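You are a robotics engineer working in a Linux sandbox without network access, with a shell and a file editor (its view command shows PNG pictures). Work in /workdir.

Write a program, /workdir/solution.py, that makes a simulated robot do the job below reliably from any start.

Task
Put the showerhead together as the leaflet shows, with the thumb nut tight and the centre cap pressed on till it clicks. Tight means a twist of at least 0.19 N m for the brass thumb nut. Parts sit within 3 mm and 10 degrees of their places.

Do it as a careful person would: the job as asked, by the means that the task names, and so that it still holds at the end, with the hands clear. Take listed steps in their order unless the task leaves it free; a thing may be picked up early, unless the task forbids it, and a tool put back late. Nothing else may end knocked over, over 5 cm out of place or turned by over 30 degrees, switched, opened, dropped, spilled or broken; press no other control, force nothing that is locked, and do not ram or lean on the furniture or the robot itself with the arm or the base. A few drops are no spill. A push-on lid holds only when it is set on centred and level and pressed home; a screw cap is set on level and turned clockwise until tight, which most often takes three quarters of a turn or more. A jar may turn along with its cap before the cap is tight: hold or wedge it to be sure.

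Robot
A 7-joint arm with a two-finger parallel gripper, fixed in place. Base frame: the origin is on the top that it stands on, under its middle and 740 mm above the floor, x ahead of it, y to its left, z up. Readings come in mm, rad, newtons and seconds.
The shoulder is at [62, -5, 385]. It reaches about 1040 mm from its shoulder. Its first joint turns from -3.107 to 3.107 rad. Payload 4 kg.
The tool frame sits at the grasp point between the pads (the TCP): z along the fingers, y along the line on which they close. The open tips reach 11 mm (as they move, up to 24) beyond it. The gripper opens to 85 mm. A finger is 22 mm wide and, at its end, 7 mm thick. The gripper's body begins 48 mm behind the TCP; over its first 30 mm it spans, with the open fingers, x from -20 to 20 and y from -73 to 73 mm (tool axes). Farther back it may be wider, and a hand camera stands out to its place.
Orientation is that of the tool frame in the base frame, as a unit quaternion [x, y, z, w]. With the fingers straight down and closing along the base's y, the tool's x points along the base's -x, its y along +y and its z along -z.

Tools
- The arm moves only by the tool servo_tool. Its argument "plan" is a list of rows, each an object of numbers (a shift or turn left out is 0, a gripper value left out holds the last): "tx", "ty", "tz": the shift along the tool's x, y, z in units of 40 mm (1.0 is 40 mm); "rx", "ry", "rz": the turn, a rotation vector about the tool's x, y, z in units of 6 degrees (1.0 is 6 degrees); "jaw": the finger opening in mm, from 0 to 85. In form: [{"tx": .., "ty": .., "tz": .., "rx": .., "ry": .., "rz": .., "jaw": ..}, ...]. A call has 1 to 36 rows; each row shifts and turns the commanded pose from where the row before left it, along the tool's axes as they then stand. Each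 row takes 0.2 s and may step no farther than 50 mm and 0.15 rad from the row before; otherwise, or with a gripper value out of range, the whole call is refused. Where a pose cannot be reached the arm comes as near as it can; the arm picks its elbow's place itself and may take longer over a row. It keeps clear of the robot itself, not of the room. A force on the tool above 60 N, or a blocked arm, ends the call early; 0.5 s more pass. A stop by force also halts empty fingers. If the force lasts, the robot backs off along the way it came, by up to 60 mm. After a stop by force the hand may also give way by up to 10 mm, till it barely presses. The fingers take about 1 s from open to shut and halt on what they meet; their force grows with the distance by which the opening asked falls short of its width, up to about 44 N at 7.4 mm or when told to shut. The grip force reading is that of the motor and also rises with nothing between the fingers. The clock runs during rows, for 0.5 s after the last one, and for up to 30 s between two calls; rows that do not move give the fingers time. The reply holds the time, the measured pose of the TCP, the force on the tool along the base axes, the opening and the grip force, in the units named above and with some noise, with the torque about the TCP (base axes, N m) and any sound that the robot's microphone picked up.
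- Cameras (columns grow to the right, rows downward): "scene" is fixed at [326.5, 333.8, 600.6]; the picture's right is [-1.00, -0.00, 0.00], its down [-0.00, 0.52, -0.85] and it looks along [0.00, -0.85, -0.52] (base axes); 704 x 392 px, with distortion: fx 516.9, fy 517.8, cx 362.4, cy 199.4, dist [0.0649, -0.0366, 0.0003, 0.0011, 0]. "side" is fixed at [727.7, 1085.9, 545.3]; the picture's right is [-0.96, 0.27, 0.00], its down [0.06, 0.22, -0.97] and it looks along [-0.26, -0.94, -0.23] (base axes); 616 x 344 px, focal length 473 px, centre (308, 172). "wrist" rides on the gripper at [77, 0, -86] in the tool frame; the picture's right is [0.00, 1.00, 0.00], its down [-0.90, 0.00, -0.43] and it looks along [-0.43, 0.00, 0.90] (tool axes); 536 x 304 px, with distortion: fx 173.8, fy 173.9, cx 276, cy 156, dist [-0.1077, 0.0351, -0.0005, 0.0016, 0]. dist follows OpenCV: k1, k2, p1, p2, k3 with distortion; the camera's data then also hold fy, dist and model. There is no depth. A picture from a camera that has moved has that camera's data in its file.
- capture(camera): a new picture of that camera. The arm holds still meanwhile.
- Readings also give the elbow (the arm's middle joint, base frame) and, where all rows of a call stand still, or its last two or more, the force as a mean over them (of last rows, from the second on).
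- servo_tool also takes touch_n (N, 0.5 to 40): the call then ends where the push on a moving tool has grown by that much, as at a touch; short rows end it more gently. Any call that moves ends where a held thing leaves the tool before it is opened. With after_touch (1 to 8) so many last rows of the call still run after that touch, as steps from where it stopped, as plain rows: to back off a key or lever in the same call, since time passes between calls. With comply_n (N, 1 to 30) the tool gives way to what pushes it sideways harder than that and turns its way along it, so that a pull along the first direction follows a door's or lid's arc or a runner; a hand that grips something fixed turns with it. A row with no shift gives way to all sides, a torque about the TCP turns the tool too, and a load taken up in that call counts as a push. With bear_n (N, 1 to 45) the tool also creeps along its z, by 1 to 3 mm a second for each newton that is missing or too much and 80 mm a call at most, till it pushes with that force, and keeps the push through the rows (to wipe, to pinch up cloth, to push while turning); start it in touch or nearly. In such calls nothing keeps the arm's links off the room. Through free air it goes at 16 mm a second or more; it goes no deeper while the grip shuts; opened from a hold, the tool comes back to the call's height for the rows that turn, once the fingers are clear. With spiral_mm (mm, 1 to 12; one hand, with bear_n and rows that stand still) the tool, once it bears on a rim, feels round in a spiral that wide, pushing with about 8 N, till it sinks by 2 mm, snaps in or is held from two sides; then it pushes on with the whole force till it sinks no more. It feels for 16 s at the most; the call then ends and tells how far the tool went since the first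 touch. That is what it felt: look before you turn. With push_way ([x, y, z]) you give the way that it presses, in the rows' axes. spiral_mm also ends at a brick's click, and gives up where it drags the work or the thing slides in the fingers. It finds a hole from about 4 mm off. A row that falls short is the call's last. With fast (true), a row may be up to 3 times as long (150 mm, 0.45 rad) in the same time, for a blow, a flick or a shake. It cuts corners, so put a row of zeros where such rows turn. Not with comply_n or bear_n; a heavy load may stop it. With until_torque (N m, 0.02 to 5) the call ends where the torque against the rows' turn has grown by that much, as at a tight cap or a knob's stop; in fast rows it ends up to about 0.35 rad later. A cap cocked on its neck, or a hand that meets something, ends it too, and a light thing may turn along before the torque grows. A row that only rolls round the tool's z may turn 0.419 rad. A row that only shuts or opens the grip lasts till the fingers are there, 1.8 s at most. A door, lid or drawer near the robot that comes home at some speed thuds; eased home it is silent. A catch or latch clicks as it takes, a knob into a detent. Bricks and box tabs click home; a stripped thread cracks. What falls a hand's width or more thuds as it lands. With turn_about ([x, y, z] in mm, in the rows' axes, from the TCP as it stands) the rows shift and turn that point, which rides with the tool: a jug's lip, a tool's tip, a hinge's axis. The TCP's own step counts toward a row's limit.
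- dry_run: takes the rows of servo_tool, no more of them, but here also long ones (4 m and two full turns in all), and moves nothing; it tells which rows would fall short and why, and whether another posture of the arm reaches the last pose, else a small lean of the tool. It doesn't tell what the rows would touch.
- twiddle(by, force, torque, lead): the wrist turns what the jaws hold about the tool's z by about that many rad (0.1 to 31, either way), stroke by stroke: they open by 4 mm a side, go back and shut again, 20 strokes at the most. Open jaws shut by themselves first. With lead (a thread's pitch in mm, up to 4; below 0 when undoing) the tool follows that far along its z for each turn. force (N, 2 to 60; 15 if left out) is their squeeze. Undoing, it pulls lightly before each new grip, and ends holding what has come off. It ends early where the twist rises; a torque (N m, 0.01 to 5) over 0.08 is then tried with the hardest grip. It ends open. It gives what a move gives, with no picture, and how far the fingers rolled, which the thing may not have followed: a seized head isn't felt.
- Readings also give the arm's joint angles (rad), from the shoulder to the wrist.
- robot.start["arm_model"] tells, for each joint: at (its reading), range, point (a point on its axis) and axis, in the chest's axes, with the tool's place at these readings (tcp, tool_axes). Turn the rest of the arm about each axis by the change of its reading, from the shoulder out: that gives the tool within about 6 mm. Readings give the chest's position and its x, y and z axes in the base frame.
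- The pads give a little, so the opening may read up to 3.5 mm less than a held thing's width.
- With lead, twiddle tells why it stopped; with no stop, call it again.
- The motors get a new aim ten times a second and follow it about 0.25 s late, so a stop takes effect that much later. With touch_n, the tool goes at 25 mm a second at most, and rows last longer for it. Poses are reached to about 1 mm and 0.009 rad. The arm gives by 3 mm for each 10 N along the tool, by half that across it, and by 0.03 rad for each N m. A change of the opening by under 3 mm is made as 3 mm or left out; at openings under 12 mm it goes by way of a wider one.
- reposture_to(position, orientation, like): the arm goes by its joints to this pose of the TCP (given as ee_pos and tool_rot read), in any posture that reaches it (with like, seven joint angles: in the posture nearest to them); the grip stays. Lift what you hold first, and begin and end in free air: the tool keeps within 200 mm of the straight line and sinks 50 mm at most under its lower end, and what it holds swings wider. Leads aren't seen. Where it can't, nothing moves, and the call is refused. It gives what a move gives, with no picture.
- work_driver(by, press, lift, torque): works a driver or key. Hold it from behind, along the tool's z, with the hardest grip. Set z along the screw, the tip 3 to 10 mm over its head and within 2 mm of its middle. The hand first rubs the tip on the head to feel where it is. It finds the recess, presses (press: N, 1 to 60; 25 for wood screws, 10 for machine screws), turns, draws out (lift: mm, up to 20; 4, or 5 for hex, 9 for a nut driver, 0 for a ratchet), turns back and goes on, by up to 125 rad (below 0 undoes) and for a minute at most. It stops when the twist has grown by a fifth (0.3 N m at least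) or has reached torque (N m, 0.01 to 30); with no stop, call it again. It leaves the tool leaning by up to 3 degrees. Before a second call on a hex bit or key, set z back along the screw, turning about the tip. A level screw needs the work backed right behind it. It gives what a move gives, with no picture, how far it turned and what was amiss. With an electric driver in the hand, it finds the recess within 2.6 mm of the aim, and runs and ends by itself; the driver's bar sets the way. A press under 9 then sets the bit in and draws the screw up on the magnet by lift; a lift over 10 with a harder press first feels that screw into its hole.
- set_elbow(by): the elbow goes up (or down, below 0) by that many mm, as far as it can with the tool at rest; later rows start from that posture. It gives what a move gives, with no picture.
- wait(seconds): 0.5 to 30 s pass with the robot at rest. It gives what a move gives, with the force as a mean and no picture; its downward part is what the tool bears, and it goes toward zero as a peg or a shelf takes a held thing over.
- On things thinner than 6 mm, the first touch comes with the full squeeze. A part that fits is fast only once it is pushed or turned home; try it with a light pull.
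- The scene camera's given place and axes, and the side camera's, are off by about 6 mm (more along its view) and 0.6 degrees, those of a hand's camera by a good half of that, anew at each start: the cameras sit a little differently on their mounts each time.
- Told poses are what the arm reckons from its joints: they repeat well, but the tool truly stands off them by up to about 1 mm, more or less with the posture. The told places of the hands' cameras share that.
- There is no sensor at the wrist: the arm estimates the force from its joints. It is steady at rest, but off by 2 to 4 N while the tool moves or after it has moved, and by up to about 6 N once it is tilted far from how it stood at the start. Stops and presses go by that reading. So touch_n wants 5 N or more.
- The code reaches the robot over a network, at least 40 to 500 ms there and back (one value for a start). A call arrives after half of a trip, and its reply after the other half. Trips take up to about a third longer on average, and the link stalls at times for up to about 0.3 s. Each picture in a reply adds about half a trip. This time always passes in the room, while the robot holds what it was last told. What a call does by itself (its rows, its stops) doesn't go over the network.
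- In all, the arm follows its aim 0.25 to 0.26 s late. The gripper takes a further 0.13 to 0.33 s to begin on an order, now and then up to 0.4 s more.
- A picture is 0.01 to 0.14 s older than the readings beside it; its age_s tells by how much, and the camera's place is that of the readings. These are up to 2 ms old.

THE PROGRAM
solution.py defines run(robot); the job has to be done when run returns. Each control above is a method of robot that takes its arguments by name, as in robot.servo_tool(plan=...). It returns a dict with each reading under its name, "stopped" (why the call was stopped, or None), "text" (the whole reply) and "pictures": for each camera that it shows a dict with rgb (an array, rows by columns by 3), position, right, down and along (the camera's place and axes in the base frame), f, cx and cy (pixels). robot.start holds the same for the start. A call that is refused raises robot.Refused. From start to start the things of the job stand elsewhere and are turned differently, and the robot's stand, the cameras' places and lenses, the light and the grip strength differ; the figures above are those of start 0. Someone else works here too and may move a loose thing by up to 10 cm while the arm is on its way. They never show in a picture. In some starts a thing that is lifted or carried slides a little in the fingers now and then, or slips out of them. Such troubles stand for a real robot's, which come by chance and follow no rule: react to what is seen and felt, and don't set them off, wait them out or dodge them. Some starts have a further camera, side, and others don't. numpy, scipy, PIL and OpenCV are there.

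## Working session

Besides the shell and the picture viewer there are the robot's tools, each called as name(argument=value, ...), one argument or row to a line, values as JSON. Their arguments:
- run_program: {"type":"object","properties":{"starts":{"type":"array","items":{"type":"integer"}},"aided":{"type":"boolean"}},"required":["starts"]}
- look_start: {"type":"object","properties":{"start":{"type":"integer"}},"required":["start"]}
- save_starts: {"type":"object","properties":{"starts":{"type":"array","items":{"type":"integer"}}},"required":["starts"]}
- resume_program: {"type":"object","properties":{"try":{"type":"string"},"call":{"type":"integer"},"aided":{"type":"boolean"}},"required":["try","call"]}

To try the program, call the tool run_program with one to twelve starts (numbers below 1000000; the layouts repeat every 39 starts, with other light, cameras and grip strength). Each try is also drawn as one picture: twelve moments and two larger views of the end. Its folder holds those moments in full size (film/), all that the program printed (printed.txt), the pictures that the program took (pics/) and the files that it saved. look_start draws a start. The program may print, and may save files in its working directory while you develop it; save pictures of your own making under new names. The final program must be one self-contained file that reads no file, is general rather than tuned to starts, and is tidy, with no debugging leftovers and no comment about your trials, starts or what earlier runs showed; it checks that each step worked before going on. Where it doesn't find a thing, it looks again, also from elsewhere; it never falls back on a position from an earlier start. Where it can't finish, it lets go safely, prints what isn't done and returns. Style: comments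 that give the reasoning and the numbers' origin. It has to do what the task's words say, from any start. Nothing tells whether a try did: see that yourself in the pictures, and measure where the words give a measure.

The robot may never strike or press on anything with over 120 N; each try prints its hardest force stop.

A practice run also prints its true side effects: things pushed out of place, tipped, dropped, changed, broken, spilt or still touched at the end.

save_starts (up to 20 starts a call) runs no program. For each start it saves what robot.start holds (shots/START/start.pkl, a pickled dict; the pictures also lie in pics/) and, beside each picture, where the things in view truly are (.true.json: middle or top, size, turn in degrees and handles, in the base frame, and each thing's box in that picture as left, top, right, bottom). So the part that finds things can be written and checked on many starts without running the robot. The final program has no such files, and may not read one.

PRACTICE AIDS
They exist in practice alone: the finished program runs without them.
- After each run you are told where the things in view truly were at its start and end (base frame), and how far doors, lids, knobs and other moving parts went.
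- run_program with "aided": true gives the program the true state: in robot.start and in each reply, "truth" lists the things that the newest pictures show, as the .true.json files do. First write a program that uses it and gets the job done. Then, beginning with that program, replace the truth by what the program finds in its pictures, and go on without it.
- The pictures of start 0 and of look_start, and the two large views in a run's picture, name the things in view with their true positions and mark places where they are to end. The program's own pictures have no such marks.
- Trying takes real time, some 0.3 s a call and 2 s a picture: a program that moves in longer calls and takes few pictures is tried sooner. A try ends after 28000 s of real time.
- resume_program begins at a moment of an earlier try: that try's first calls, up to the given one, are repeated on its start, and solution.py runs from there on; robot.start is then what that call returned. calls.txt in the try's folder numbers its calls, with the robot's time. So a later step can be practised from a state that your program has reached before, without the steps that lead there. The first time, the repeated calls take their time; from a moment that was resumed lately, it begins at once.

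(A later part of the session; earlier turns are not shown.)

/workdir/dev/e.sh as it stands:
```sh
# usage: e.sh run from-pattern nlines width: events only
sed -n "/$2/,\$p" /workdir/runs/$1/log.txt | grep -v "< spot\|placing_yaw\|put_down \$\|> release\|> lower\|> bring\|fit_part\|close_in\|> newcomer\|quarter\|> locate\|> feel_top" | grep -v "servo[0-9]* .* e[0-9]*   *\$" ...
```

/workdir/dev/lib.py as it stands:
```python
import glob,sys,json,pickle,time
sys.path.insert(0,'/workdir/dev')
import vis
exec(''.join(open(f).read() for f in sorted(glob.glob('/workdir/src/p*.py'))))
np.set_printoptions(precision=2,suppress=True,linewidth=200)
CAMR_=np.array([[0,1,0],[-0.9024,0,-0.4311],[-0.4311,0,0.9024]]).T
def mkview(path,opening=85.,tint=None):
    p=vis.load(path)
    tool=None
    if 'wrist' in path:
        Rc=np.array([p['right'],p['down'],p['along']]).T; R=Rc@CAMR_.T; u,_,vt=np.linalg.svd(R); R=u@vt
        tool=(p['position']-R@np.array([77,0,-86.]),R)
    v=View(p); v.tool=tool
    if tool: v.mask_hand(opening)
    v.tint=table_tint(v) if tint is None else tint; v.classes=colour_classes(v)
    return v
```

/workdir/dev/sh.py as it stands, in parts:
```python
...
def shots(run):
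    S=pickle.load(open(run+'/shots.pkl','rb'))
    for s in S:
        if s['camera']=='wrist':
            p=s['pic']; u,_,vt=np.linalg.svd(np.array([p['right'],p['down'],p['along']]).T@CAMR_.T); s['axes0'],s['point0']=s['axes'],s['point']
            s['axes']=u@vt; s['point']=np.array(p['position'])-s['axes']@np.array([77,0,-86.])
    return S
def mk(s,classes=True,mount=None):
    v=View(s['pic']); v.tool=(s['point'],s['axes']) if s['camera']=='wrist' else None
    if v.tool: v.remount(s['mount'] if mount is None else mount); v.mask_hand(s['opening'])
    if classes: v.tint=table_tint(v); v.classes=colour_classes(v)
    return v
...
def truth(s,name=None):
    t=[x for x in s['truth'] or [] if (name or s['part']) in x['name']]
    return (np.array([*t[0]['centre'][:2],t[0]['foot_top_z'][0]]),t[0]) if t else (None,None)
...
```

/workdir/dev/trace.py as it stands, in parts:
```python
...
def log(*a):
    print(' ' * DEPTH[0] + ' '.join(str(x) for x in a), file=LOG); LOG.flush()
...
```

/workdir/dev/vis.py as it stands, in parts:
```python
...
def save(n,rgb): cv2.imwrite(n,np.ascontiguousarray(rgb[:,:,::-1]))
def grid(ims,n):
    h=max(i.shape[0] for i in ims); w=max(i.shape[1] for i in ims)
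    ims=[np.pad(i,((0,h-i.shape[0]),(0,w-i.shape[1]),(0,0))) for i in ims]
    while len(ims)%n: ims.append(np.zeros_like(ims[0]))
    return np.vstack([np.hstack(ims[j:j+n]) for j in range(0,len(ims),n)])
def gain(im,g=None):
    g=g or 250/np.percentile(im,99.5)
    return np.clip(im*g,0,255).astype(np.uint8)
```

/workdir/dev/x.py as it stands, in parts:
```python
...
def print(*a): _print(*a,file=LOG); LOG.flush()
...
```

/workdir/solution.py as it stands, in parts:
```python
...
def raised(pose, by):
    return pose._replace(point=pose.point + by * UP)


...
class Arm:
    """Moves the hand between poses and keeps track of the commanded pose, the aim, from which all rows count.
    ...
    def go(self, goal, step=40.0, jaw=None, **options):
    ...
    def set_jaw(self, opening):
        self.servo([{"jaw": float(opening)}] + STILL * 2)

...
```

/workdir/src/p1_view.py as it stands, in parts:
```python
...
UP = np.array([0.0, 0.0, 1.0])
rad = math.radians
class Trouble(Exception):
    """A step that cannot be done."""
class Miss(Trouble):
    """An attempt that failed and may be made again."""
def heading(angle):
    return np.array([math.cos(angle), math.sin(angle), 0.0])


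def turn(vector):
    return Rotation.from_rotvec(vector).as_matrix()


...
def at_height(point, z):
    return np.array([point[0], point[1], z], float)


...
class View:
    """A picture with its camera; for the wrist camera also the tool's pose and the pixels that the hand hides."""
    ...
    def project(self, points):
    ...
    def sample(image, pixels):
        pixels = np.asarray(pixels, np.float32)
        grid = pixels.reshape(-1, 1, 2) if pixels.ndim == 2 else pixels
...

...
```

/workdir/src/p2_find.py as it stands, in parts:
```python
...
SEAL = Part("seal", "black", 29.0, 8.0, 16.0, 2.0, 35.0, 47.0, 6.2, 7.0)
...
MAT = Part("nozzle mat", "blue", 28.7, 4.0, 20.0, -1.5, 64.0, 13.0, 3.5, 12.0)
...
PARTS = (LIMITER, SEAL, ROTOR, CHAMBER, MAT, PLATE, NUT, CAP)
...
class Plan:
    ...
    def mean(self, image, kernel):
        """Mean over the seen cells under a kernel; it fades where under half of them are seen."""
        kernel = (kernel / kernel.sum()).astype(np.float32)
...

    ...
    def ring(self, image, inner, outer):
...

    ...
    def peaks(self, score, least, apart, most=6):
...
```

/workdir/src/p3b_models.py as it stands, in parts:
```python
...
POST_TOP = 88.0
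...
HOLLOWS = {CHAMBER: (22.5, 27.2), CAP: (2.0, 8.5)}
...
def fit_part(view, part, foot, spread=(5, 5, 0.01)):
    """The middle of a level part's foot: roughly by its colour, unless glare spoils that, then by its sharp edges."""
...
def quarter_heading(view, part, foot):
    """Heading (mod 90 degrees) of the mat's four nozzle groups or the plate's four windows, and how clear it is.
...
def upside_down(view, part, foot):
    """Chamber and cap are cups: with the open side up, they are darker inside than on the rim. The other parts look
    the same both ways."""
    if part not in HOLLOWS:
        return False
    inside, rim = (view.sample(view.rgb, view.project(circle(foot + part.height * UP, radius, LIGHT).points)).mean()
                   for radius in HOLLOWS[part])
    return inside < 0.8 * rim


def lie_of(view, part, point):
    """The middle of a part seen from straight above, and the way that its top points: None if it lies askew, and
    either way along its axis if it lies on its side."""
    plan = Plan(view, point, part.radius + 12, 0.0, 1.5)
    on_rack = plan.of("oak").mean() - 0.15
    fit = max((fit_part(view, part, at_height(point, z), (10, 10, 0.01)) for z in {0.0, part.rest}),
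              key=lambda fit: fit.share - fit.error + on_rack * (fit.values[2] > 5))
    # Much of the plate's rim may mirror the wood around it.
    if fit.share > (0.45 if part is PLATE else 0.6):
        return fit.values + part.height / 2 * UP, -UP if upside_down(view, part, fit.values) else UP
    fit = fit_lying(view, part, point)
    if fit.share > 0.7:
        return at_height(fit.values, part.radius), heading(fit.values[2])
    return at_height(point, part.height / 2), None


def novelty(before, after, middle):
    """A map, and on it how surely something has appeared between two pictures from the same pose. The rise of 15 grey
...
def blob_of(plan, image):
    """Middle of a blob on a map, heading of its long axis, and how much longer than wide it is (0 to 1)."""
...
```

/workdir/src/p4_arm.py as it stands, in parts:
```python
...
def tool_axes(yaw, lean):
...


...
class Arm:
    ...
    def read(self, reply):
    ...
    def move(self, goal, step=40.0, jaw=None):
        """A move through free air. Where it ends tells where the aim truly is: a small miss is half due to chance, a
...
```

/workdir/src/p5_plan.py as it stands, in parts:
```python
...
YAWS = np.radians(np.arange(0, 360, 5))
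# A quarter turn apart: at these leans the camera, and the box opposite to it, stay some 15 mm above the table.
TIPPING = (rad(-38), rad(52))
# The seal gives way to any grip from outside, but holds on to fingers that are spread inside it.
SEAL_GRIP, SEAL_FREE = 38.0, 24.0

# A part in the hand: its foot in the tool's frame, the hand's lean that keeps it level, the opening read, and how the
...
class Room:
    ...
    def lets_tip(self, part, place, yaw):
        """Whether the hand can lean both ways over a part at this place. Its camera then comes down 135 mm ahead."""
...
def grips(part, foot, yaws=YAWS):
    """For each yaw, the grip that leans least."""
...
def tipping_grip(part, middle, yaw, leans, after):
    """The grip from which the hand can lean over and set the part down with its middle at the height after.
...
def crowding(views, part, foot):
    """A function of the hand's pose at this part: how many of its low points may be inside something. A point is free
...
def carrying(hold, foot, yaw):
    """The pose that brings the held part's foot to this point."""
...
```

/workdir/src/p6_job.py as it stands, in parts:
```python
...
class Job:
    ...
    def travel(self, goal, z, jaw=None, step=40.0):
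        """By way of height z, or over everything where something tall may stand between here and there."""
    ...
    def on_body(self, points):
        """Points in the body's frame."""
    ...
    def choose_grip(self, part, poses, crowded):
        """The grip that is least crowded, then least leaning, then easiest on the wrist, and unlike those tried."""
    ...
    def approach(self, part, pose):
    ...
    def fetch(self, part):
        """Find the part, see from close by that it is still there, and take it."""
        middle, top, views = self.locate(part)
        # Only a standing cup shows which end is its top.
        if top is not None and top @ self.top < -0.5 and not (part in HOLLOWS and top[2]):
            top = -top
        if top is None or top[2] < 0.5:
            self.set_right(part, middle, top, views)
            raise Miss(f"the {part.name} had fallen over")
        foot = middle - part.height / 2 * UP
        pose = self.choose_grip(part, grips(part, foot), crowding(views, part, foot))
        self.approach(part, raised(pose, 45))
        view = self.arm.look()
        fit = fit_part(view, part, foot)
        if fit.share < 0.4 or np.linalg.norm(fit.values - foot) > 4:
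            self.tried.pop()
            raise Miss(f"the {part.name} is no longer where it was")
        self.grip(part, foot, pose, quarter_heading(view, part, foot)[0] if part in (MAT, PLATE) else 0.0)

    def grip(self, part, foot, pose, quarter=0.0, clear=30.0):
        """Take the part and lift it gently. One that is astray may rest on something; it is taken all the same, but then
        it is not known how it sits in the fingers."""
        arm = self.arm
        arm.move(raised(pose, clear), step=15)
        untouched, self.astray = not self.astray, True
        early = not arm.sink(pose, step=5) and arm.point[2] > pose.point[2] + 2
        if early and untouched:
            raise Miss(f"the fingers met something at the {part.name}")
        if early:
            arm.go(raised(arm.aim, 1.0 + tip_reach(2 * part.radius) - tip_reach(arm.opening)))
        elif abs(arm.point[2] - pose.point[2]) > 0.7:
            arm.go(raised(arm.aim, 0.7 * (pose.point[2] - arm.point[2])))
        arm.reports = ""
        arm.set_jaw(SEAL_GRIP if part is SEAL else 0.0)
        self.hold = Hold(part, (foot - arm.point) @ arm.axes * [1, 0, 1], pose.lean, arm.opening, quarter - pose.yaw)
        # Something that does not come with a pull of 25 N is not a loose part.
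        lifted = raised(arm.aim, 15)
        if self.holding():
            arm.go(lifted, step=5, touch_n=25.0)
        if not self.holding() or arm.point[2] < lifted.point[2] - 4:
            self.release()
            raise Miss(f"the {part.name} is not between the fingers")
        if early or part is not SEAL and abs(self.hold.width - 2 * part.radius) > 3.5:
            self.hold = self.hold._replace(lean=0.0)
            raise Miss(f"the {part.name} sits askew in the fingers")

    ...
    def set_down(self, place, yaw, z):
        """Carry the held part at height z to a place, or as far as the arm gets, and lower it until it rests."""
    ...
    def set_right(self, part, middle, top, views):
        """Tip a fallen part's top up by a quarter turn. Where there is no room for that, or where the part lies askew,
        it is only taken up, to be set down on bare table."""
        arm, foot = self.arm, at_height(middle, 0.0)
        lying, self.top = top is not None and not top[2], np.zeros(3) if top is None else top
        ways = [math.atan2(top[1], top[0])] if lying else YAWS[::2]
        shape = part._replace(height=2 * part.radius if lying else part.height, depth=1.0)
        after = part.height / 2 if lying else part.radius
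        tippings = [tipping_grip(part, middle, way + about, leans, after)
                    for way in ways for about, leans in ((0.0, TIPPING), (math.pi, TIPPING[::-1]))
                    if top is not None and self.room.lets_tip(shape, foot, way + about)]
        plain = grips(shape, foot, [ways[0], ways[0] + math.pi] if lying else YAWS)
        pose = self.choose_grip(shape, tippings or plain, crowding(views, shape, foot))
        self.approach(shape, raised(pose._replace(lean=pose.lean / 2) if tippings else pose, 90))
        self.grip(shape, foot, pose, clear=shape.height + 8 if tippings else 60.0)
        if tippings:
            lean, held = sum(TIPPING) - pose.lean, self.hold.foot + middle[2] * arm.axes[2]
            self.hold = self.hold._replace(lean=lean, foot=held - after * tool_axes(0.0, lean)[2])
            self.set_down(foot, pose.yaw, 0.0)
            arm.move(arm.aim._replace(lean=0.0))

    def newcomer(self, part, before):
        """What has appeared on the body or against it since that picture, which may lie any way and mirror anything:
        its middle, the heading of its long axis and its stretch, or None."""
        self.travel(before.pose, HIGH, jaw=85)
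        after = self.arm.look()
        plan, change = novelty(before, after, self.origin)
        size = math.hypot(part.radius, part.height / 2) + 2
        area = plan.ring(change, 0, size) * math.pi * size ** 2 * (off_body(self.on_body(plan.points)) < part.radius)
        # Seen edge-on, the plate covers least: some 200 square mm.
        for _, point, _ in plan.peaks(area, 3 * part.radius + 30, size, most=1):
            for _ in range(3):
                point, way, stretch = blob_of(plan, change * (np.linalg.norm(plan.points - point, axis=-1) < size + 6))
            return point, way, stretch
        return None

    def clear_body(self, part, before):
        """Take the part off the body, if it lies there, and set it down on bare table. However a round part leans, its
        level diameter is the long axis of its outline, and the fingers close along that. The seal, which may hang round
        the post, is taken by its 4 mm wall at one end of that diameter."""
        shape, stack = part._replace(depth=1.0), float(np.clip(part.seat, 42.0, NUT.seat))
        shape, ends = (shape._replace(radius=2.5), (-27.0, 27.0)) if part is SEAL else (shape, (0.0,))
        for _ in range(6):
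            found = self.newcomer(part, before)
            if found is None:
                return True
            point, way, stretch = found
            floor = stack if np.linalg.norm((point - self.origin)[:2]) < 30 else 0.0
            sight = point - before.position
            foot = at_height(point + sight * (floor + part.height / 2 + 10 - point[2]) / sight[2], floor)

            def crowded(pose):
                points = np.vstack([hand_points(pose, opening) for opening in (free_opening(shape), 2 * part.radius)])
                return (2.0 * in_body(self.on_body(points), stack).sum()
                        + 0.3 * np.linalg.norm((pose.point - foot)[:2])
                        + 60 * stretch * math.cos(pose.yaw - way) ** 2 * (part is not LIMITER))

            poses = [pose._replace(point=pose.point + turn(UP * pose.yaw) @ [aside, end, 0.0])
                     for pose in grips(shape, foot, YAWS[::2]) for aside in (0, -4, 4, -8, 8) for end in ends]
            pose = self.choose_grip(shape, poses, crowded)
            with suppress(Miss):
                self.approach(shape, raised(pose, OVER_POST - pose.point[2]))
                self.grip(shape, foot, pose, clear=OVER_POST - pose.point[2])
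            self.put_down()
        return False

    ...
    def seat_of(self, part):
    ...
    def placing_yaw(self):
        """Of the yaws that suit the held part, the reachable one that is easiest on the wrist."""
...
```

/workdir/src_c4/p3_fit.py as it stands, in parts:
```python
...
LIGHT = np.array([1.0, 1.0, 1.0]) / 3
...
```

```bash
cd /workdir; cat > dev/S.sh <<'EOF'
python3 /workdir/dev/s.py $1 | sed -E 's/ top[-+][01]\.[0-9]//g; s/G(-?[0-9]*) (1[3-6]|3[0-5])\.[0-9]/G\1/g; s/(flow|spray|nozzle|face|thumb|centre) //g; s/![a-z]* had fallen over!/FO/g; s/![a-z]* is not between fingers!/NB/g; s/![a-z]* sits askew in fingers!/ASK/g; s/![a-z]* is no longer where it was!/MOVED/g; s/ -?0\.[0-9]\b//g; s/( c)+ / c.. /g' | cut -c1-${2:-700}
EOF
sh dev/S.sh 037; sh dev/e.sh 037_start0 "DROP seal" 34 150
```

```text
== 037_start0 Stopped: the seal was not found. Not fitted: seal, rotor, chamber, mat, plate, nut, cap.
   limi: G top-10.6 G FO G-38 FO G 32.4 | seal: G top+3.6 top+4.1 G G G G G G c.. !seal was not found! !seal was not found!
== 037_start21 Stopped: the mat could not be fitted. Not fitted: mat, plate, nut, cap.
   limi: G top-10.5 G 32.8 | seal: G top-4.5 G G G G G G c.. REPOS c.. G-16 38.1 | roto: G top-11.3 G 50.1 | cham: G-16 top-4.2 G NB G FO G-38 FO G-38 FO G 42.9 | mat: G top-4.7 G 12.5 G 12.6 ASK G 12.4 ASK G 12.6 ASK 100.6 <thud> G ASK G 12.6 ASK G ASK G ASK G 12.9 ASK G 12.4 ASK G 12.8 ASK G 12.6 ASK G ASK G 12.6 ASK G LEFT#711 NB !mat could not be fitted!
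== 037_start4 Stopped: the mat could not be fitted. Not fitted: mat, plate, nut, cap.
   limi: G MOVED G <thud> G FO G-38 FO G LEFT#99 ! tool)! G FO -1.1 G-38 FO G 32.4 | seal: G top-4.8 G G G G G G G FO 15.7 G 37.3 | roto: G top-11.4 G LEFT#346 G LEFT#364 NB G 4.6 ASK <thud> LEFT#385 G -1.0 G 50.0 | cham: G top-4.6 G G-38 2.1 FO G FO -1.2 G52 FO G 43.2 | mat: G12 top-4.5 G 12.5 G 12.2 ASK G 12.7 ASK G ASK G 12.9 ASK G 12.3 ASK G ASK G ASK 1.4 G ASK G 12.5 ASK G ASK G 12.6 ASK 1.3 G ASK G ASK G ASK !mat could not be fitted!
 DROP seal [-6.57 -7.04 0. ]
 #129 t220 servo20 [210.54 -423.36 67.96] w 47.6 g 0.8 T10 ["row 19: touch] 
 < feel_top 3.61
 #132 t227 servo20 [210.44 -423.56 68.46] w 47.6 g 0.9 T18 ["row 19: touch] 
 < feel_top 4.11
 > clear_body seal view 
 #137 shot25 wrist truth [226. -419. 25.] yaw -147.0 tilt 24
 < newcomer [[219.76 -419.29 25. ],-1.30,0.12]
 < choose_grip P([228.33 -445.21 67.33],20,0)
 > grip seal [219.1 -419.84 42. ] P([228.33 -445.21 67.33],20,0) {'clear': np.float64(62.67369028246699)}
 #141 t242 servo13 [228.54 -446.67 78.17] w 17.2 g 0.1 T8 ["row 13: touch] 
 ! grip Miss('the seal is not between the fingers')
 #150 shot26 wrist truth [227. -421. 25.] yaw -149.0 tilt 24
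 < newcomer [[221.23 -420.56 25. ],-1.43,0.10]
 < choose_grip P([214.97 -447.73 67.33],-20,0)
 > grip seal [220.45 -420.99 42. ] P([214.97 -447.73 67.33],-20,0) {'clear': np.float64(62.67369028246699)}
 #154 t262 servo13 [215.14 -450.67 79.28] w 18.1 g 0.1 T8 ["row 13: touch] 
 ! grip Miss('the seal is not between the fingers')
 #165 shot27 wrist truth [227. -420. 25.] yaw -146.0 tilt 24
 < newcomer [[220.34 -420.17 25. ],1.56,0.08]
 < choose_grip P([206.14 -397.25 67.33],-150,0)
 > grip seal [219.64 -420.64 42. ] P([206.14 -397.25 67.33],-150,0) {'clear': np.float64(62.67369028246698)}
 #169 t284 servo13 [206.25 -395.98 83.58] w 18.1 g 0.1 T8 ["row 12: touch] 
 ! grip Miss('the seal is not between the fingers')
 #178 shot28 wrist truth [227. -420. 25.] yaw -146.0 tilt 24
 < newcomer [[220.57 -421.04 25. ],-1.41,0.06]
 < choose_grip P([192.46 -428.01 67.33],-60,0)
 > grip seal [219.84 -421.44 42. ] P([192.46 -428.01 67.33],-60,0) {'clear': np.float64(62.67369028246699)}
 #182 t302 servo13 [191.75 -428.68 107.29] w 18.1 g 0.1 T8 ["row 7: touch] 
 ! grip Miss('the seal is not between the fingers')
 #191 shot29 wrist truth [227. -420. 25.] yaw -146.0 tilt 24
 < newcomer [[221.03 -420.63 25. ],-1.40,0.10]
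 < choose_grip P([214.79 -447.8 67.33],-20,0)
 > grip seal [220.26 -421.06 42. ] P([214.79 -447.8 67.33],-20,0) {'clear': np.float64(62.67369028246699)}
```

```bash
cd /workdir; sh dev/e.sh 037_start4 "DROP nozzle" 50 150 | grep -v "< choose\|^ > grip"
```

```text
 DROP nozzle mat [-12.91 -3.68 0. ]
 #579 t1063 servo13 [318.12 -458.49 87.89] w 12.5 g 0.1 T10 ["row 13: touch] 
 < feel_top -4.50
 > clear_body nozzle mat view 
 #584 shot91 wrist truth [409. -425. 0.] yaw 13.0 tilt 180
 < newcomer [[402.4 -426.41 25. ],0.42,0.03]
 #588 t1079 servo22 [405.53 -424.59 19.99] w 70.4 g 0.1 T8 
 #590 t1083 servo3 [405.23 -424.99 34.79] w 37.9 g 29.5 T25 foot 12.5
 ! grip Miss('the nozzle mat sits askew in the fingers')
 > set_down [500. -460. 0.] 0.68 140.00 
 #593 t1095 servo36 [499.83 -458.79 22.39] w 38.4 g 29.9 T6 ["row 32: touch] foot 0.1
 #600 shot92 wrist truth [502. -459. 0.] yaw 80.0 tilt 180
 < clear_body True
 > fetch nozzle mat 
 #602 shot93 wrist truth [502. -459. 0.] yaw 80.0 tilt 180
 #604 shot94 wrist truth [502. -459. 0.] yaw 80.0 tilt 180
 < locate [[501.42 -458.72 2. ],[0. 0. 1.],[view,view]]
 #607 shot95 wrist truth [502. -459. 0.] yaw 80.0 tilt 180
 #609 t1119 servo7 [496.34 -460.38 20.18] w 71.3 g 0.0 T8 
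 #611 t1123 servo4 [495.64 -460.58 35.18] w 37.7 g 31.3 T25 foot 12.2
 ! grip Miss('the nozzle mat sits askew in the fingers')
 ! fetch Miss('the nozzle mat sits askew in the fingers')
 > set_down [-130. -400. 0.] -3.24 140.00 
 #614 t1139 servo36 [-124.56 -401.38 23.58] w 37.7 g 31.3 T6 ["row 32: touch] foot 0.6
 > clear_body nozzle mat view 
 #621 shot96 wrist truth [-132. -404. 0.] yaw -115.0 tilt 180
 < clear_body True
 > fetch nozzle mat 
 #623 shot97 wrist truth [-132. -404. 0.] yaw -115.0 tilt 180
 #625 shot98 wrist truth [-132. -404. 0.] yaw -115.0 tilt 180
 < locate [[-133.21 -402.93 2. ],None,[view,view]]
 > set_right nozzle mat [-133.21 -402.93 2. ] None [view,view] 
 #629 t1164 servo12 [-133.26 -402.68 20.39] w 71.3 g 0.0 T8 
 #631 t1168 servo3 [-133.26 -401.58 35.29] w 37.9 g 29.7 T25 foot 12.7
 ! grip Miss('the nozzle mat sits askew in the fingers')
 ! set_right Miss('the nozzle mat sits askew in the fingers')
 ! fetch Miss('the nozzle mat sits askew in the fingers')
 > set_down [-160. -280. 0.] -3.46 140.00 
 #634 t1180 servo36 [-161.06 -278.88 22.59] w 38.4 g 30.7 T6 ["row 31: touch] foot 0.0
 > clear_body nozzle mat view 
 #641 shot99 wrist truth [-160. -282. 0.] yaw 167.0 tilt 180
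 < clear_body True
 > fetch nozzle mat 
 #643 shot100 wrist truth [-160. -282. 0.] yaw 167.0 tilt 180
```

```bash
cd /workdir; sed -n '605,611p' runs/037_start4/calls.txt | tr '\n' ';'; cat > dev/x_mat.py <<'EOF'

def run(robot):
    arm = Arm(robot)
    def show(tag):
        r=robot.capture(camera='wrist'); t=[x for x in r['truth'] if 'mat' in x['name']]
        print(tag, arm.point.round(1), 'w',arm.opening,'g',arm.reply['gripper_force'], arm.reply['stopped'], [(x['centre'],x['foot_top_z'],x['tilt']) for x in t])
    show('open')
    for w in (56,52,46):
        arm.set_jaw(w); show(f'jaw {w}')
        arm.go(raised(arm.aim,15),step=5); show('up')
        arm.go(raised(arm.aim,-15),step=5)
EOF
cat src/p*.py dev/x_mat.py > solution.py
```

```text
605 1114.1 s servo_tool;606 1115.6 s servo_tool;607 1115.9 s capture;608 1117.0 s servo_tool;609 1119.2 s servo_tool;610 1121.6 s servo_tool;611 1123.2 s servo_tool;
```

resume_program(
  try="runs/037_start4",
  call=609,
  aided=true,
)

```text
start 4: the program ran to its end; ended at 1136 s after 16 calls; force stops 0; side effects: hs nozzles is still touched; picture: runs/038_start4/film.png
truly, at the start (base frame, mm): green flow limiter middle [293.0, -359.0, 10.0], turned -73.0 degrees; black seal middle [358.0, -602.0, 20.0], turned 120.0 degrees; orange rotor middle [489.0, -548.0, 5.0], turned 133.0 degrees; white spray chamber middle [388.0, -352.0, 11.0], turned 114.0 degrees; blue nozzle mat middle [397.0, -669.0, 25.0], turned 140.0 degrees; chrome face plate middle [436.0, -737.0, 22.0], turned 105.0 degrees; brass thumb nut middle [208.0, -365.0, 5.0], turned 54.0 degrees; white centre cap middle [114.0, -313.0, 7.0], turned 27.0 degrees; leaflet middle [35.0, -691.0, 133.0], turned 131.0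 degrees
truly, at the end (base frame, mm): green flow limiter middle [303.0, -462.0, 41.0], turned -67.0 degrees; black seal middle [318.0, -460.0, 39.0], turned -96.0 degrees; orange rotor middle [319.0, -460.0, 55.0], turned 53.0 degrees; white spray chamber middle [318.0, -459.0, 54.0], turned 141.0 degrees; blue nozzle mat middle [502.0, -460.0, 5.0], turned 80.0 degrees; chrome face plate middle [459.0, -750.0, 22.0], turned 110.0 degrees; brass thumb nut middle [208.0, -365.0, 5.0], turned 54.0 degrees; white centre cap middle [114.0, -313.0, 7.0], turned 27.0 degrees; oak peg board middle [415.0, -686.0, 13.0], turned 124.0 degrees
open [ 496.3 -461.5   20.4] w 71.3 g 0.0 None [([502.0, -459.0, 5.0], [0.0, 9.0], 180)]
jaw 56 [ 496.  -461.3   21.1] w 56.4 g 1.6 None [([502.0, -460.0, 5.0], [0.0, 9.0], 180)]
up [ 496.2 -461.8   35.6] w 56.4 g 0.6 None [([502.0, -460.0, 19.0], [15.0, 24.0], 180)]
jaw 52 [ 495.8 -461.2   21.3] w 52.8 g 3.1 None [([502.0, -460.0, 5.0], [0.0, 9.0], 180)]
up [ 495.6 -461.4   35.6] w 52.8 g 3.6 None [([502.0, -460.0, 19.0], [14.0, 23.0], 180)]
jaw 46 [ 495.9 -461.3   21.6] w 48.9 g 8.0 None [([502.0, -460.0, 5.0], [0.0, 9.0], 180)]
up [ 496.  -461.6   35.1] w 48.9 g 7.3 None [([502.0, -460.0, 18.0], [13.0, 23.0], 180)]
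```

```bash
cd /workdir; ls runs/038_start4/pics | head -20; python3 - <<'EOF'
import sys,glob; sys.path.insert(0,'dev'); import vis,cv2,numpy as np
from PIL import Image
F=sorted(glob.glob('runs/038_start4/pics/*wrist.png'))
ims=[cv2.resize(np.array(Image.open(f).convert('RGB'))[110:260,180:380],None,fx=2,fy=2,interpolation=cv2.INTER_CUBIC) for f in [F[0],F[2],F[4],F[6]]]
vis.save('dev/o.png',vis.grid(ims,4))
EOF
```

```text
669_wrist.json
669_wrist.png
671_wrist.json
671_wrist.png
673_wrist.json
673_wrist.png
676_wrist.json
676_wrist.png
678_wrist.json
678_wrist.png
681_wrist.json
681_wrist.png
683_wrist.json
683_wrist.png
```

View /workdir/dev/o.png

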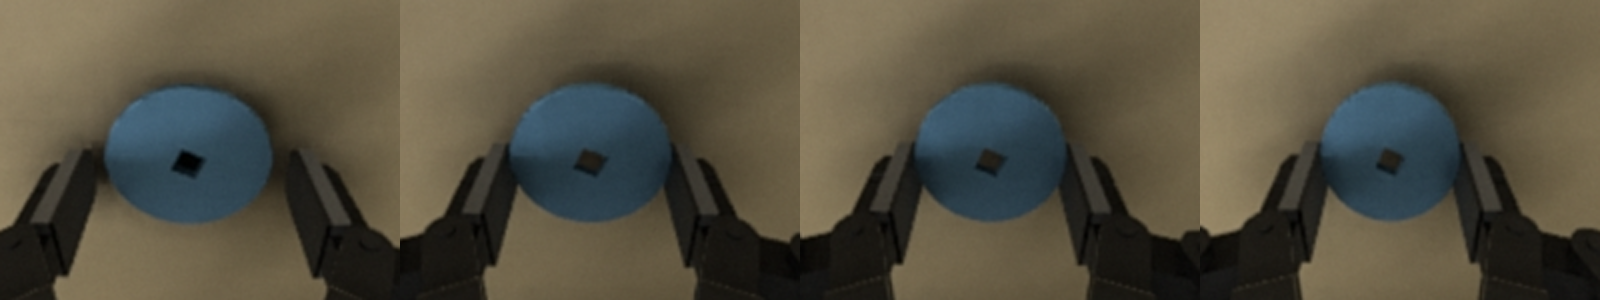

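```bash
cd /workdir; cat > dev/t43.py <<'EOF'
exec(open('/workdir/dev/sh.py').read())
for run in sorted(glob.glob('/workdir/runs/03[467]*')):
    S=shots(run); out=[]
    for k,s in enumerate(S):
        if s['part']!=MAT.name or 'close_in' not in s['stack']: continue
        f,t=truth(s)
        if f is None: continue
        v=mk(s); f=fit_part(v,MAT,f,(10,10,.01)).values
        angles = np.radians(np.arange(0, 360, 2.0)); ways = np.stack([np.cos(angles), np.sin(angles), 0 * angles], -1)
        px=v.project(f+np.arange(17.,25.1)[:,None,None]*ways+7*UP); pr=(v.sample(v.rgb,px)@LIGHT).mean(0)
        amp=abs((pr*np.exp(4j*angles)).mean())*2/pr.mean()
        out.append(f"{t['tilt']}:{amp:.3f}/{quarter_heading(v,MAT,f)[1]:.2f}")
    print(run[-11:],*out[:5])
EOF
python3 dev/t43.py
```

```text
/034_start1 0:0.107/0.94
/034_start2 0:0.103/0.95
/034_start3 0:0.096/0.94
/034_start5 0:0.087/0.90
/034_start6 0:0.079/0.91
/034_start7 0:0.082/0.88
036_start10 0:0.110/0.93
036_start11 0:0.102/0.92
036_start15 0:0.083/0.87
036_start16 0:0.099/0.95
036_start17 0:0.089/0.92
036_start18 0:0.101/0.95
036_start30 0:0.107/0.94
036_start33 0:0.081/0.92
036_start34 0:0.096/0.95
036_start36 0:0.098/0.92
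/036_start8 0:0.095/0.87
/036_start9 0:0.082/0.92
/037_start0
037_start21 0:0.083/0.88 180:0.001/0.04 180:0.007/0.33 0:0.098/0.90 0:0.097/0.90
/037_start4 0:0.099/0.94 180:0.001/0.03 180:0.002/0.09 180:0.003/0.13 180:0.004/0.20
```

```bash
cd /workdir; python3 - <<'EOF'
def sub(f,a,b):
    s=open(f).read(); assert s.count(a)==1,(f,a,s.count(a)); open(f,'w').write(s.replace(a,b))
P2,P3,P5,P6='src/p2_find.py','src/p3b_models.py','src/p5_plan.py','src/p6_job.py'
sub(P3,'''    """Chamber and cap are cups: with the open side up, they are darker inside than on the rim. The other parts look
    the same both ways."""
    if part not in HOLLOWS:
        return False
''','''    """Chamber and cap are cups: with the open side up, they are darker inside than on the rim. The mat then shows no
    nozzles. The other parts look the same both ways."""
    if part not in HOLLOWS:
        return part is MAT and quarter_heading(view, part, foot)[1] < 0.6
''')
sub(P3,'''        return fit.values + part.height / 2 * UP, -UP if upside_down(view, part, fit.values) else UP
''','''        if upside_down(view, part, fit.values):
            # The mat then stands on its nozzles, which are 5 mm long.
            return fit.values + (part.height / 2 + 5 * (part is MAT)) * UP, -UP
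        return fit.values + part.height / 2 * UP, UP
''')
sub(P5,'''TIPPING = (rad(-38), rad(52))
''','''TIPPING = (rad(-38), rad(52))
# The mat does not stand on its edge: it is turned 8 degrees further, so that it falls over onto its back.
FLIPPING = (rad(52), rad(-46))
''')
sub(P6,'''        # Only a standing cup shows which end is its top.
        if top is not None and top @ self.top < -0.5 and not (part in HOLLOWS and top[2]):
''','''        # Only a standing cup and the mat show which end is their top.
        if top is not None and top @ self.top < -0.5 and not (part in (*HOLLOWS, MAT) and top[2]):
''')
sub(P6,'''        after = part.height / 2 if lying else part.radius
        tippings = [tipping_grip(part, middle, way + about, leans, after)
                    for way in ways for about, leans in ((0.0, TIPPING), (math.pi, TIPPING[::-1]))
                    if top is not None and self.room.lets_tip(shape, foot, way + about)]
''','''        after = part.height / 2 if lying else part.radius
        swings = ((math.pi, FLIPPING),) if part is MAT else ((0.0, TIPPING), (math.pi, TIPPING[::-1]))
        # The pads are too narrow to come down to the table beside a mat on its edge.
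        tippings = {(way + about): (tipping_grip(part, middle, way + about, leans, after), leans[1])}
''') if False else None
s=open(P6).read()
a=s.index('        after = part.height / 2 if lying else part.radius'); b=s.index('    def newcomer')
s=s[:a]+'''        after = part.height / 2 if lying else part.radius
        swings = ((math.pi, FLIPPING),) if part is MAT else ((0.0, TIPPING), (math.pi, TIPPING[::-1]))
        # The mat is so flat that it has to be held near a corner of the pads.
        tippings = [tipping_grip(part, middle, way + about, leans, 17.5 if part is MAT else after)
                    for way in ways for about, leans in swings
                    if top is not None and self.room.lets_tip(shape, foot, way + about)]
        plain = grips(shape, foot, [ways[0], ways[0] + math.pi] if lying else YAWS)
        pose = self.choose_grip(shape, tippings or plain, crowding(views, shape, foot))
        self.approach(shape, raised(pose._replace(lean=pose.lean / 2) if tippings else pose, 90))
        self.grip(shape, foot, pose, clear=shape.height + 13 if tippings else 60.0)
        if tippings:
            lean, held = sum(swings[0][1]) - pose.lean, self.hold.foot + middle[2] * arm.axes[2]
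            self.hold = self.hold._replace(lean=lean, foot=held - after * tool_axes(0.0, lean)[2])
            self.set_down(foot, pose.yaw, 0.0)
            arm.move(arm.aim._replace(lean=0.0))

'''+s[b:]
open(P6,'w').write(s)
sub(P6,'''level diameter is the long axis of its outline, and the fingers close along that. The seal, which may hang round
        the post, is taken by its 4 mm wall at one end of that diameter."""''','''level diameter is the long axis of its outline, and the fingers close along that."""''')
sub(P6,'''        shape, ends = (shape._replace(radius=2.5), (-27.0, 27.0)) if part is SEAL else (shape, (0.0,))
''','')
sub(P6,'''            poses = [pose._replace(point=pose.point + turn(UP * pose.yaw) @ [aside, end, 0.0])
                     for pose in grips(shape, foot, YAWS[::2]) for aside in (0, -4, 4, -8, 8) for end in ends]
''','''            poses = [pose._replace(point=pose.point + aside * heading(pose.yaw))
                     for pose in grips(shape, foot, YAWS[::2]) for aside in (0, -4, 4, -8, 8)]
''')
sub(P6,'''        arm.set_jaw(SEAL_GRIP if part is SEAL else 0.0)
''','''        # A seal taken from outside may hang round the post, so it is squeezed only to the width that it has in the hand.
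        arm.set_jaw(SEAL_GRIP if part.name == SEAL.name else 0.0)
''')
sub(P6,'''        if early or part is not SEAL and abs(self.hold.width - 2 * part.radius) > 3.5:
''','''        # The rubber parts squash, so that their width tells nothing.
        if early or part.name not in (SEAL.name, MAT.name) and abs(self.hold.width - 2 * part.radius) > 3.5:
''')
EOF
cat > dev/x_drop.py <<'EOF'


# ---------------- practice: let parts fall on purpose near the head
import random
_bring = Job.bring
DROPS = {}
def bring(self):
    part = self.hold.part
    rng = random.Random(hash((round(self.origin[0]), PARTS.index(part), DROPS.get(part, 0), SEED)))
    if DROPS.get(part, 0) >= NDROP.get(part, 0): return _bring(self)
    DROPS[part] = DROPS.get(part, 0) + 1
    pose = carrying(self.hold, at_height(self.seat_of(part), POST_TOP + 10), self.placing_yaw())
    off = rng.uniform(*RANGE) * heading(rng.uniform(0, 6.28))
    self.travel(pose._replace(point=pose.point + off), pose.point[2], step=30)
    self.arm.set_jaw(SEAL_FREE if part is SEAL else 2 * part.radius + 6)
    log('DROP', part.name, self.on_body(self.origin + off))
    self.arm.reports += 'left the tool'
    raise Miss('dropped on purpose')
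Job.bring = bring
_fit = Job.fit
def fit(self, part):
    if PARTS.index(part) > PARTS.index(LAST): raise Trouble('enough')
    _fit(self, part)
Job.fit = fit
SEED, NDROP, LAST, RANGE = 1, {SEAL: 3, MAT: 2}, MAT, (5, 35)
EOF
sh dev/b.sh dev/x_drop.py
```

```text
(no output)
```

run_program(
  starts=[0,4,21],
  aided=true,
)

```text
start 0: the program ran to its end; ended at 333 s after 189 calls; force stops 0; side effects: none; picture: runs/039_start0/film.png
truly, at the start (base frame, mm): green flow limiter middle [392.0, -426.0, 10.0], turned 19.0 degrees; black seal middle [331.0, -507.0, 20.0], turned 113.0 degrees; orange rotor middle [294.0, -393.0, 5.0], turned -46.0 degrees; white spray chamber middle [74.0, -309.0, 11.0], turned 171.0 degrees; blue nozzle mat middle [362.0, -579.0, 25.0], turned 133.0 degrees; chrome face plate middle [392.0, -651.0, 22.0], turned 98.0 degrees; brass thumb nut middle [200.0, -216.0, 5.0], turned -126.0 degrees; white centre cap middle [202.0, -302.0, 7.0], turned -97.0 degrees
truly, at the end (base frame, mm): green flow limiter middle [223.0, -409.0, 46.0], turned -94.0 degrees; black seal middle [222.0, -426.0, 42.0], turned 174.0 degrees; orange rotor middle [294.0, -393.0, 5.0], turned -46.0 degrees; white spray chamber middle [74.0, -309.0, 11.0], turned 171.0 degrees; blue nozzle mat middle [362.0, -579.0, 25.0], turned 133.0 degrees; chrome face plate middle [392.0, -651.0, 22.0], turned 98.0 degrees; brass thumb nut middle [200.0, -216.0, 5.0], turned -126.0 degrees; white centre cap middle [202.0, -302.0, 7.0], turned -97.0 degrees; oak peg board middle [362.0, -579.0, 13.0], turned 113.0 degrees; leaflet middle [-8.0, -686.0, 133.0], turned 119.0 degrees
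Stopped: the seal was not found. Not fitted: seal, rotor, spray chamber, nozzle mat, face plate, thumb nut, centre cap.

start 4: the program ran to its end; ended at 1184 s after 652 calls; force stops 0; side effects: none; picture: runs/039_start4/film.png
truly, at the start (base frame, mm): green flow limiter middle [293.0, -359.0, 10.0], turned -73.0 degrees; black seal middle [358.0, -602.0, 20.0], turned 120.0 degrees; orange rotor middle [489.0, -548.0, 5.0], turned 133.0 degrees; white spray chamber middle [388.0, -352.0, 11.0], turned 114.0 degrees; blue nozzle mat middle [397.0, -669.0, 25.0], turned 140.0 degrees; chrome face plate middle [436.0, -737.0, 22.0], turned 105.0 degrees; brass thumb nut middle [208.0, -365.0, 5.0], turned 54.0 degrees; white centre cap middle [114.0, -313.0, 7.0], turned 27.0 degrees; leaflet middle [35.0, -691.0, 133.0], turned 131.0 degrees
truly, at the end (base frame, mm): green flow limiter middle [304.0, -463.0, 42.0], turned 99.0 degrees; black seal middle [320.0, -472.0, 42.0], turned 22.0 degrees; orange rotor middle [316.0, -314.0, 26.0], turned 21.0 degrees; white spray chamber middle [322.0, -309.0, 11.0], turned -91.0 degrees; blue nozzle mat middle [397.0, -669.0, 25.0], turned 140.0 degrees; chrome face plate middle [436.0, -737.0, 22.0], turned 105.0 degrees; brass thumb nut middle [208.0, -365.0, 5.0], turned 54.0 degrees; white centre cap middle [114.0, -313.0, 7.0], turned 27.0 degrees; oak peg board middle [397.0, -669.0, 13.0], turned 120.0 degrees; leaflet middle [35.0, -691.0, 133.0], turned 131.0 degrees
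Stopped: the spray chamber was not found. Not fitted: spray chamber, nozzle mat, face plate, thumb nut, centre cap.

start 21: the program ran to its end; ended at 383 s after 234 calls; force stops 0; side effects: none; picture: runs/039_start21/film.png
truly, at the start (base frame, mm): green flow limiter middle [553.0, 26.0, 10.0], turned 73.0 degrees; black seal middle [571.0, -82.0, 20.0], turned -170.0 degrees; orange rotor middle [504.0, -256.0, 5.0], turned 64.0 degrees; white spray chamber middle [223.0, -127.0, 11.0], turned -177.0 degrees; blue nozzle mat middle [647.0, -69.0, 25.0], turned -150.0 degrees; chrome face plate middle [724.0, -55.0, 22.0], turned 175.0 degrees; brass thumb nut middle [205.0, -230.0, 5.0], turned 116.0 degrees; white centre cap middle [369.0, -18.0, 7.0], turned 160.0 degrees; leaflet middle [506.0, -432.0, 133.0], turned -175.0 degrees
truly, at the end (base frame, mm): green flow limiter middle [441.0, -113.0, 41.0], turned -55.0 degrees; black seal middle [462.0, -111.0, 46.0], turned -108.0 degrees; orange rotor middle [504.0, -256.0, 5.0], turned 64.0 degrees; white spray chamber middle [223.0, -127.0, 11.0], turned -177.0 degrees; blue nozzle mat middle [638.0, -108.0, 25.0], turned -165.0 degrees; chrome face plate middle [716.0, -113.0, 22.0], turned 161.0 degrees; brass thumb nut middle [205.0, -230.0, 5.0], turned 116.0 degrees; white centre cap middle [369.0, -18.0, 7.0], turned 160.0 degrees; oak peg board middle [639.0, -107.0, 13.0], turned 176.0 degrees; leaflet middle [506.0, -432.0, 133.0], turned -175.0 degrees
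Stopped: the seal was not found. Not fitted: seal, rotor, spray chamber, nozzle mat, face plate, thumb nut, centre cap.
```

```bash
cd /workdir; sh dev/S.sh 039; for s in 0 4 21; do echo == $s; sh dev/e.sh 039_start$s "DROP seal" 200 130 | grep "DROP\|truth\|newcomer\|T25\|feel_top\|T8.*touch\|left\|> fit" | grep -v "fetch" | sed -E 's/^ #[0-9]* //; s/wrist truth//; s/servo[0-9]* //' | head -26; done
```

```text
== 039_start0 Stopped: the seal was not found. Not fitted: seal, rotor, chamber, mat, plate, nut, cap.
   limi: G 32.7 | seal: G top-3.9 G LEFT#72 G 55.3 G 54.9 G 55.4 1.8 G 56.3 1.1 G 51.2 LEFT#151 c.. !seal was not found! !seal was not found!
== 039_start21 Stopped: the seal was not found. Not fitted: seal, rotor, chamber, mat, plate, nut, cap.
   limi: G 32.9 | seal: G top+4.9 top+3.3 G LEFT#75 G 12.4 G 3.0 LEFT#106 G 12.5 -15.9 G 11.5 -15.5 G 2.7 LEFT#154 G top-4.7 G 12.0 top-4.2 c.. !seal was not found! !seal was not found!
== 039_start4 Stopped: the chamber was not found. Not fitted: chamber, mat, plate, nut, cap.
   limi: G 32.5 | seal: G top-4.9 G G G G G G G top+3.2 | roto: G 57.8 57.9 57.5 57.8 57.6 57.4 57.2 57.5 57.4 top+6.2 top+6.1 G 61.5 -2.9 G LEFT#272 G LEFT#284 G G G G 49.8 | cham: G 48.3 48.2 48.2 48.3 48.3 48.2 48.2 48.1 48.1 top+4.3 top+4.4 G 56.7 -2.6 G 43.4 G 47.9 48.1 47.8 48.0 48.0 48.1 47.9 47.8 48.0 top+4.5 top+4.2 G 57.2 -2.0 G 53.4 21.7 G 44.4 G 58.1 LEFT#538 G 43.6 G LEFT#564 c.. !chamber was not found! !chamber was not found!
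== 0
 DROP seal [-6.3 -6.74 0. ]
 < feel_top -3.92
shot15  [215. -410. 26.] yaw -123.0 tilt 26
 < newcomer [[212.94 -415.26 25. ],-0.75,0.10]
t119 [213.18 -416.57 62.67] w 37.9 g 0.1 ['row 1: the held thing left the tool; c=m'] 
shot16  [204. -411. 26.] yaw -97.0 tilt 16
 < newcomer [[208.21 -412.33 25. ],-1.04,0.10]
t139 [209.09 -413.57 77.78] w 37.9 g 0.1 T25 foot 55.3
shot17  [217. -408. 30.] yaw -120.0 tilt 21
 < newcomer [[213.27 -412.85 25. ],0.86,0.05]
t173 [212.9 -413.47 77.97] w 37.9 g 0.0 T25 foot 54.9
shot18  [222. -411. 29.] yaw -130.0 tilt 22
 < newcomer [[217.97 -413.08 25. ],0.99,0.03]
t208 [215.18 -416.26 75.96] w 37.2 g 0.0 T25 foot 55.4
shot19  [218. -410. 27.] yaw -104.0 tilt 18
 < newcomer [[214.36 -411.67 25. ],-0.70,0.08]
t244 [213.79 -412.88 77.68] w 37.9 g 0.0 T25 foot 56.3
shot20  [220. -411. 27.] yaw -105.0 tilt 16
 < newcomer [[215.01 -412.96 25. ],-0.78,0.06]
t277 [214.9 -413.59 73.58] w 37.9 g 0.1 T25 ['row 3: the held thing left the tool; c=m'] foot 51.2
shot21  [222. -426. 33.] yaw 174.0 tilt 9
shot22  [222. -426. 33.] yaw 174.0 tilt 9
shot23 scene truth [222. -426. 33.] yaw 174.0 tilt 9
shot24 side truth [222. -426. 33.] yaw 174.0 tilt 9
shot25  [222. -426. 33.] yaw 174.0 tilt 9
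shot26  [222. -426. 33.] yaw 174.0 tilt 9
== 4
 DROP seal [-29.32 -3.4 0. ]
 < feel_top -4.90
shot15  [422. -436. 0.] yaw 61.0 tilt 180
 < newcomer [[419. -437.22 25. ],0.25,0.11]
t142 [421.21 -436.27 35.34] w 38.8 g 0.5 T25 foot 13.6
shot16  [421. -437. 0.] yaw 59.0 tilt 180
 < newcomer [[418.35 -436.81 25. ],0.20,0.07]
t182 [420.82 -435.87 35.63] w 38.4 g 0.0 T25 foot 13.1
shot17  [421. -437. 0.] yaw 59.0 tilt 180
 < newcomer [[417.67 -437.3 25. ],0.22,0.10]
t223 [420.12 -435.75 35.62] w 38.8 g 0.7 T25 foot 13.5
shot18  [421. -436. 0.] yaw 56.0 tilt 180
 < newcomer [[417.27 -437.89 25. ],0.21,0.12]
t262 [420.06 -437.19 35.22] w 38.8 g 0.1 T25 foot 13.0
shot19  [421. -438. 0.] yaw 54.0 tilt 180
 < newcomer [[418.46 -438.39 25. ],0.25,0.07]
t298 [421.17 -438. 35.23] w 39.2 g 1.1 T25 foot 13.1
shot20  [422. -439. 0.] yaw 57.0 tilt 180
 < newcomer [[418.81 -439.06 25. ],0.25,0.12]
t339 [421.98 -438.4 36.13] w 38.4 g 0.0 T25 foot 14.1
shot21  [421. -440. 0.] yaw 56.0 tilt 180
shot22  [421. -440. 0.] yaw 56.0 tilt 180
shot23  [421. -440. 0.] yaw 56.0 tilt 180
t377 [421.59 -438.27 40.03] w 37.2 g 0.0 T25 foot 15.3
 DROP seal [-8.77 3.12 0. ]
 < feel_top 3.21
== 21
 DROP seal [13.82 -25.44 0. ]
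 < feel_top 4.90
 < feel_top 3.30
shot15  [410. -80. -9.] yaw -86.0 tilt 46
 < newcomer [[412.14 -83.15 25. ],1.21,0.36]
t121 [404.15 -80.57 23.55] w 71.1 g 0.3 T8 ["row 22: touch] 
t124 [403.95 -82.07 30.35] w 36.7 g 1.0 ['row 2: the held thing left the tool; c=m'] 
shot16  [408. -84. -9.] yaw -83.0 tilt 46
 < newcomer [[410.28 -86.99 25. ],1.29,0.35]
t141 [401.93 -84.47 23.65] w 71.1 g 0.3 T8 ["row 22: touch] 
t144 [401.33 -83.67 42.55] w 39.2 g 0.6 T25 foot 12.4
shot17  [471. 54. 0.] yaw 45.0 tilt 0
 < newcomer [[558.78 -78.76 25. ],1.04,0.44]
t181 [562.22 -78.27 33.24] w 38.9 g 0.1 T25 ['row 4: the held thing left the tool; c=m'] foot 3.0
shot18  [471. 54. 0.] yaw 45.0 tilt 0
 < newcomer [[559.81 -77.56 25. ],1.06,0.33]
t199 [563.63 -77.37 30.96] w 71.1 g 0.0 T8 ["row 22: touch] 
t202 [562.83 -76.77 50.66] w 38.4 g 0.1 T25 foot 12.5
shot19  [471. 54. 0.] yaw 45.0 tilt 0
 < newcomer [[561.45 -77.96 25. ],1.12,0.31]
t233 [565.83 -78.56 30.76] w 71.7 g 0.6 T8 ["row 22: touch] 
t237 [564.43 -78.06 49.56] w 38.4 g 0.0 T25 foot 11.5
shot20  [471. 54. 0.] yaw 45.0 tilt 0
 < newcomer [[559.56 -77.44 25. ],0.94,0.27]
t272 [563.03 -77.27 32.76] w 35.6 g 0.9 T25 ['row 3: the held thing left the tool; c=m'] foot 2.7
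shot21  [471. 54. 0.] yaw 45.0 tilt 0
```

```bash
cd /workdir; cat > dev/t44.py <<'EOF'
exec(open('/workdir/dev/sh.py').read())
ims=[]
for run in sorted(glob.glob('/workdir/runs/03[379]_start*')):
    S=shots(run); before=None
    for k,s in enumerate(S):
        if s['part']!=SEAL.name: continue
        if before is None: before=mk(s); continue
        if 'newcomer' not in s['stack']: continue
        f,t=truth(s)
        if f is None or np.linalg.norm((f-s['origin'])[:2])>70: continue
        after=mk(s); plan,change=novelty(before,after,s['origin']); c=np.array(t['centre'])
        near=np.linalg.norm((plan.points-s['origin'])[...,:2],axis=-1)<90
        def up(p): sight=p-after.position; return p+sight*(c[2]-p[2])/sight[2]
        pk=plan.peaks(plan.ring(change,23,30)*near,0.01,30,1)[0]
        p=plan.peaks(plan.ring(change,0,31)*near,0.01,30,1)[0][1]
        for _ in range(3): p,way,st=blob_of(plan,change*(np.linalg.norm(plan.points-p,axis=-1)<37))
        print(run[-11:],k,'off',(c-s['origin']),t['tilt'],'ring err',(up(pk[1])-c)[:2],round(pk[0],2),'blob err',(up(p)-c)[:2])
        if len(ims)<24 and k%2:
            a=vis.gain(View.sample(after.rgb,plan.pixels))[153:233,153:233]; b=np.uint8(np.dstack([change[153:233,153:233]*255]*3))
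            ims+= [cv2.resize(x,(200,200),interpolation=cv2.INTER_CUBIC) for x in (a,b)]
vis.save('/workdir/dev/o.png',vis.grid(ims,8))
EOF
python3 dev/t44.py
```

```text
/033_start0 19 off [ 3.16 13.56 45.  ] 28 ring err [-0.81 -1.3 ] 0.75 blob err [-0.81 -6.49]
/037_start0 25 off [14.17  4.48 43.  ] 24 ring err [-1.78  0.63] 0.8 blob err [-6.61 -0.62]
/037_start0 26 off [15.17  2.48 43.  ] 24 ring err [-2.77  1.24] 0.81 blob err [-6.2   0.21]
/037_start0 27 off [15.17  3.48 43.  ] 24 ring err [-2.77  0.24] 0.79 blob err [-7.04 -0.41]
/037_start0 28 off [15.17  3.48 43.  ] 24 ring err [-2.8   0.26] 0.8 blob err [-6.86 -1.23]
/037_start0 29 off [15.17  3.48 43.  ] 24 ring err [-2.8   0.22] 0.8 blob err [-6.42 -0.87]
/037_start0 30 off [15.17  3.48 43.  ] 24 ring err [-2.78  0.27] 0.79 blob err [-6.9 -0.9]
/039_start0 15 off [ 3.16 13.46 45.  ] 26 ring err [-0.8  -1.26] 0.81 blob err [-2.13 -5.81]
/039_start0 16 off [-7.84 12.46 41.  ] 16 ring err [ 1.65 -0.1 ] 0.85 blob err [ 4.39 -1.89]
/039_start0 17 off [ 5.16 15.46 47.  ] 21 ring err [-1.36 -0.44] 0.84 blob err [-3.79 -5.57]
/039_start0 18 off [10.16 12.46 47.  ] 22 ring err [-0.74 -0.32] 0.91 blob err [-4.38 -2.79]
/039_start0 19 off [ 6.16 13.46 41.  ] 18 ring err [-0.86  0.34] 0.84 blob err [-3.71 -2.25]
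/039_start0 20 off [ 8.16 12.46 41.  ] 16 ring err [-1.42 -0.07] 0.85 blob err [-5.09 -2.47]
039_start21 15 off [-39.73  19.36  24.  ] 46 ring err [ 7.64 -4.82] 0.44 blob err [ 2.03 -3.1 ]
039_start21 16 off [-41.73  15.36  24.  ] 46 ring err [-8.41  2.19] 0.45 blob err [ 2.17 -2.96]
```

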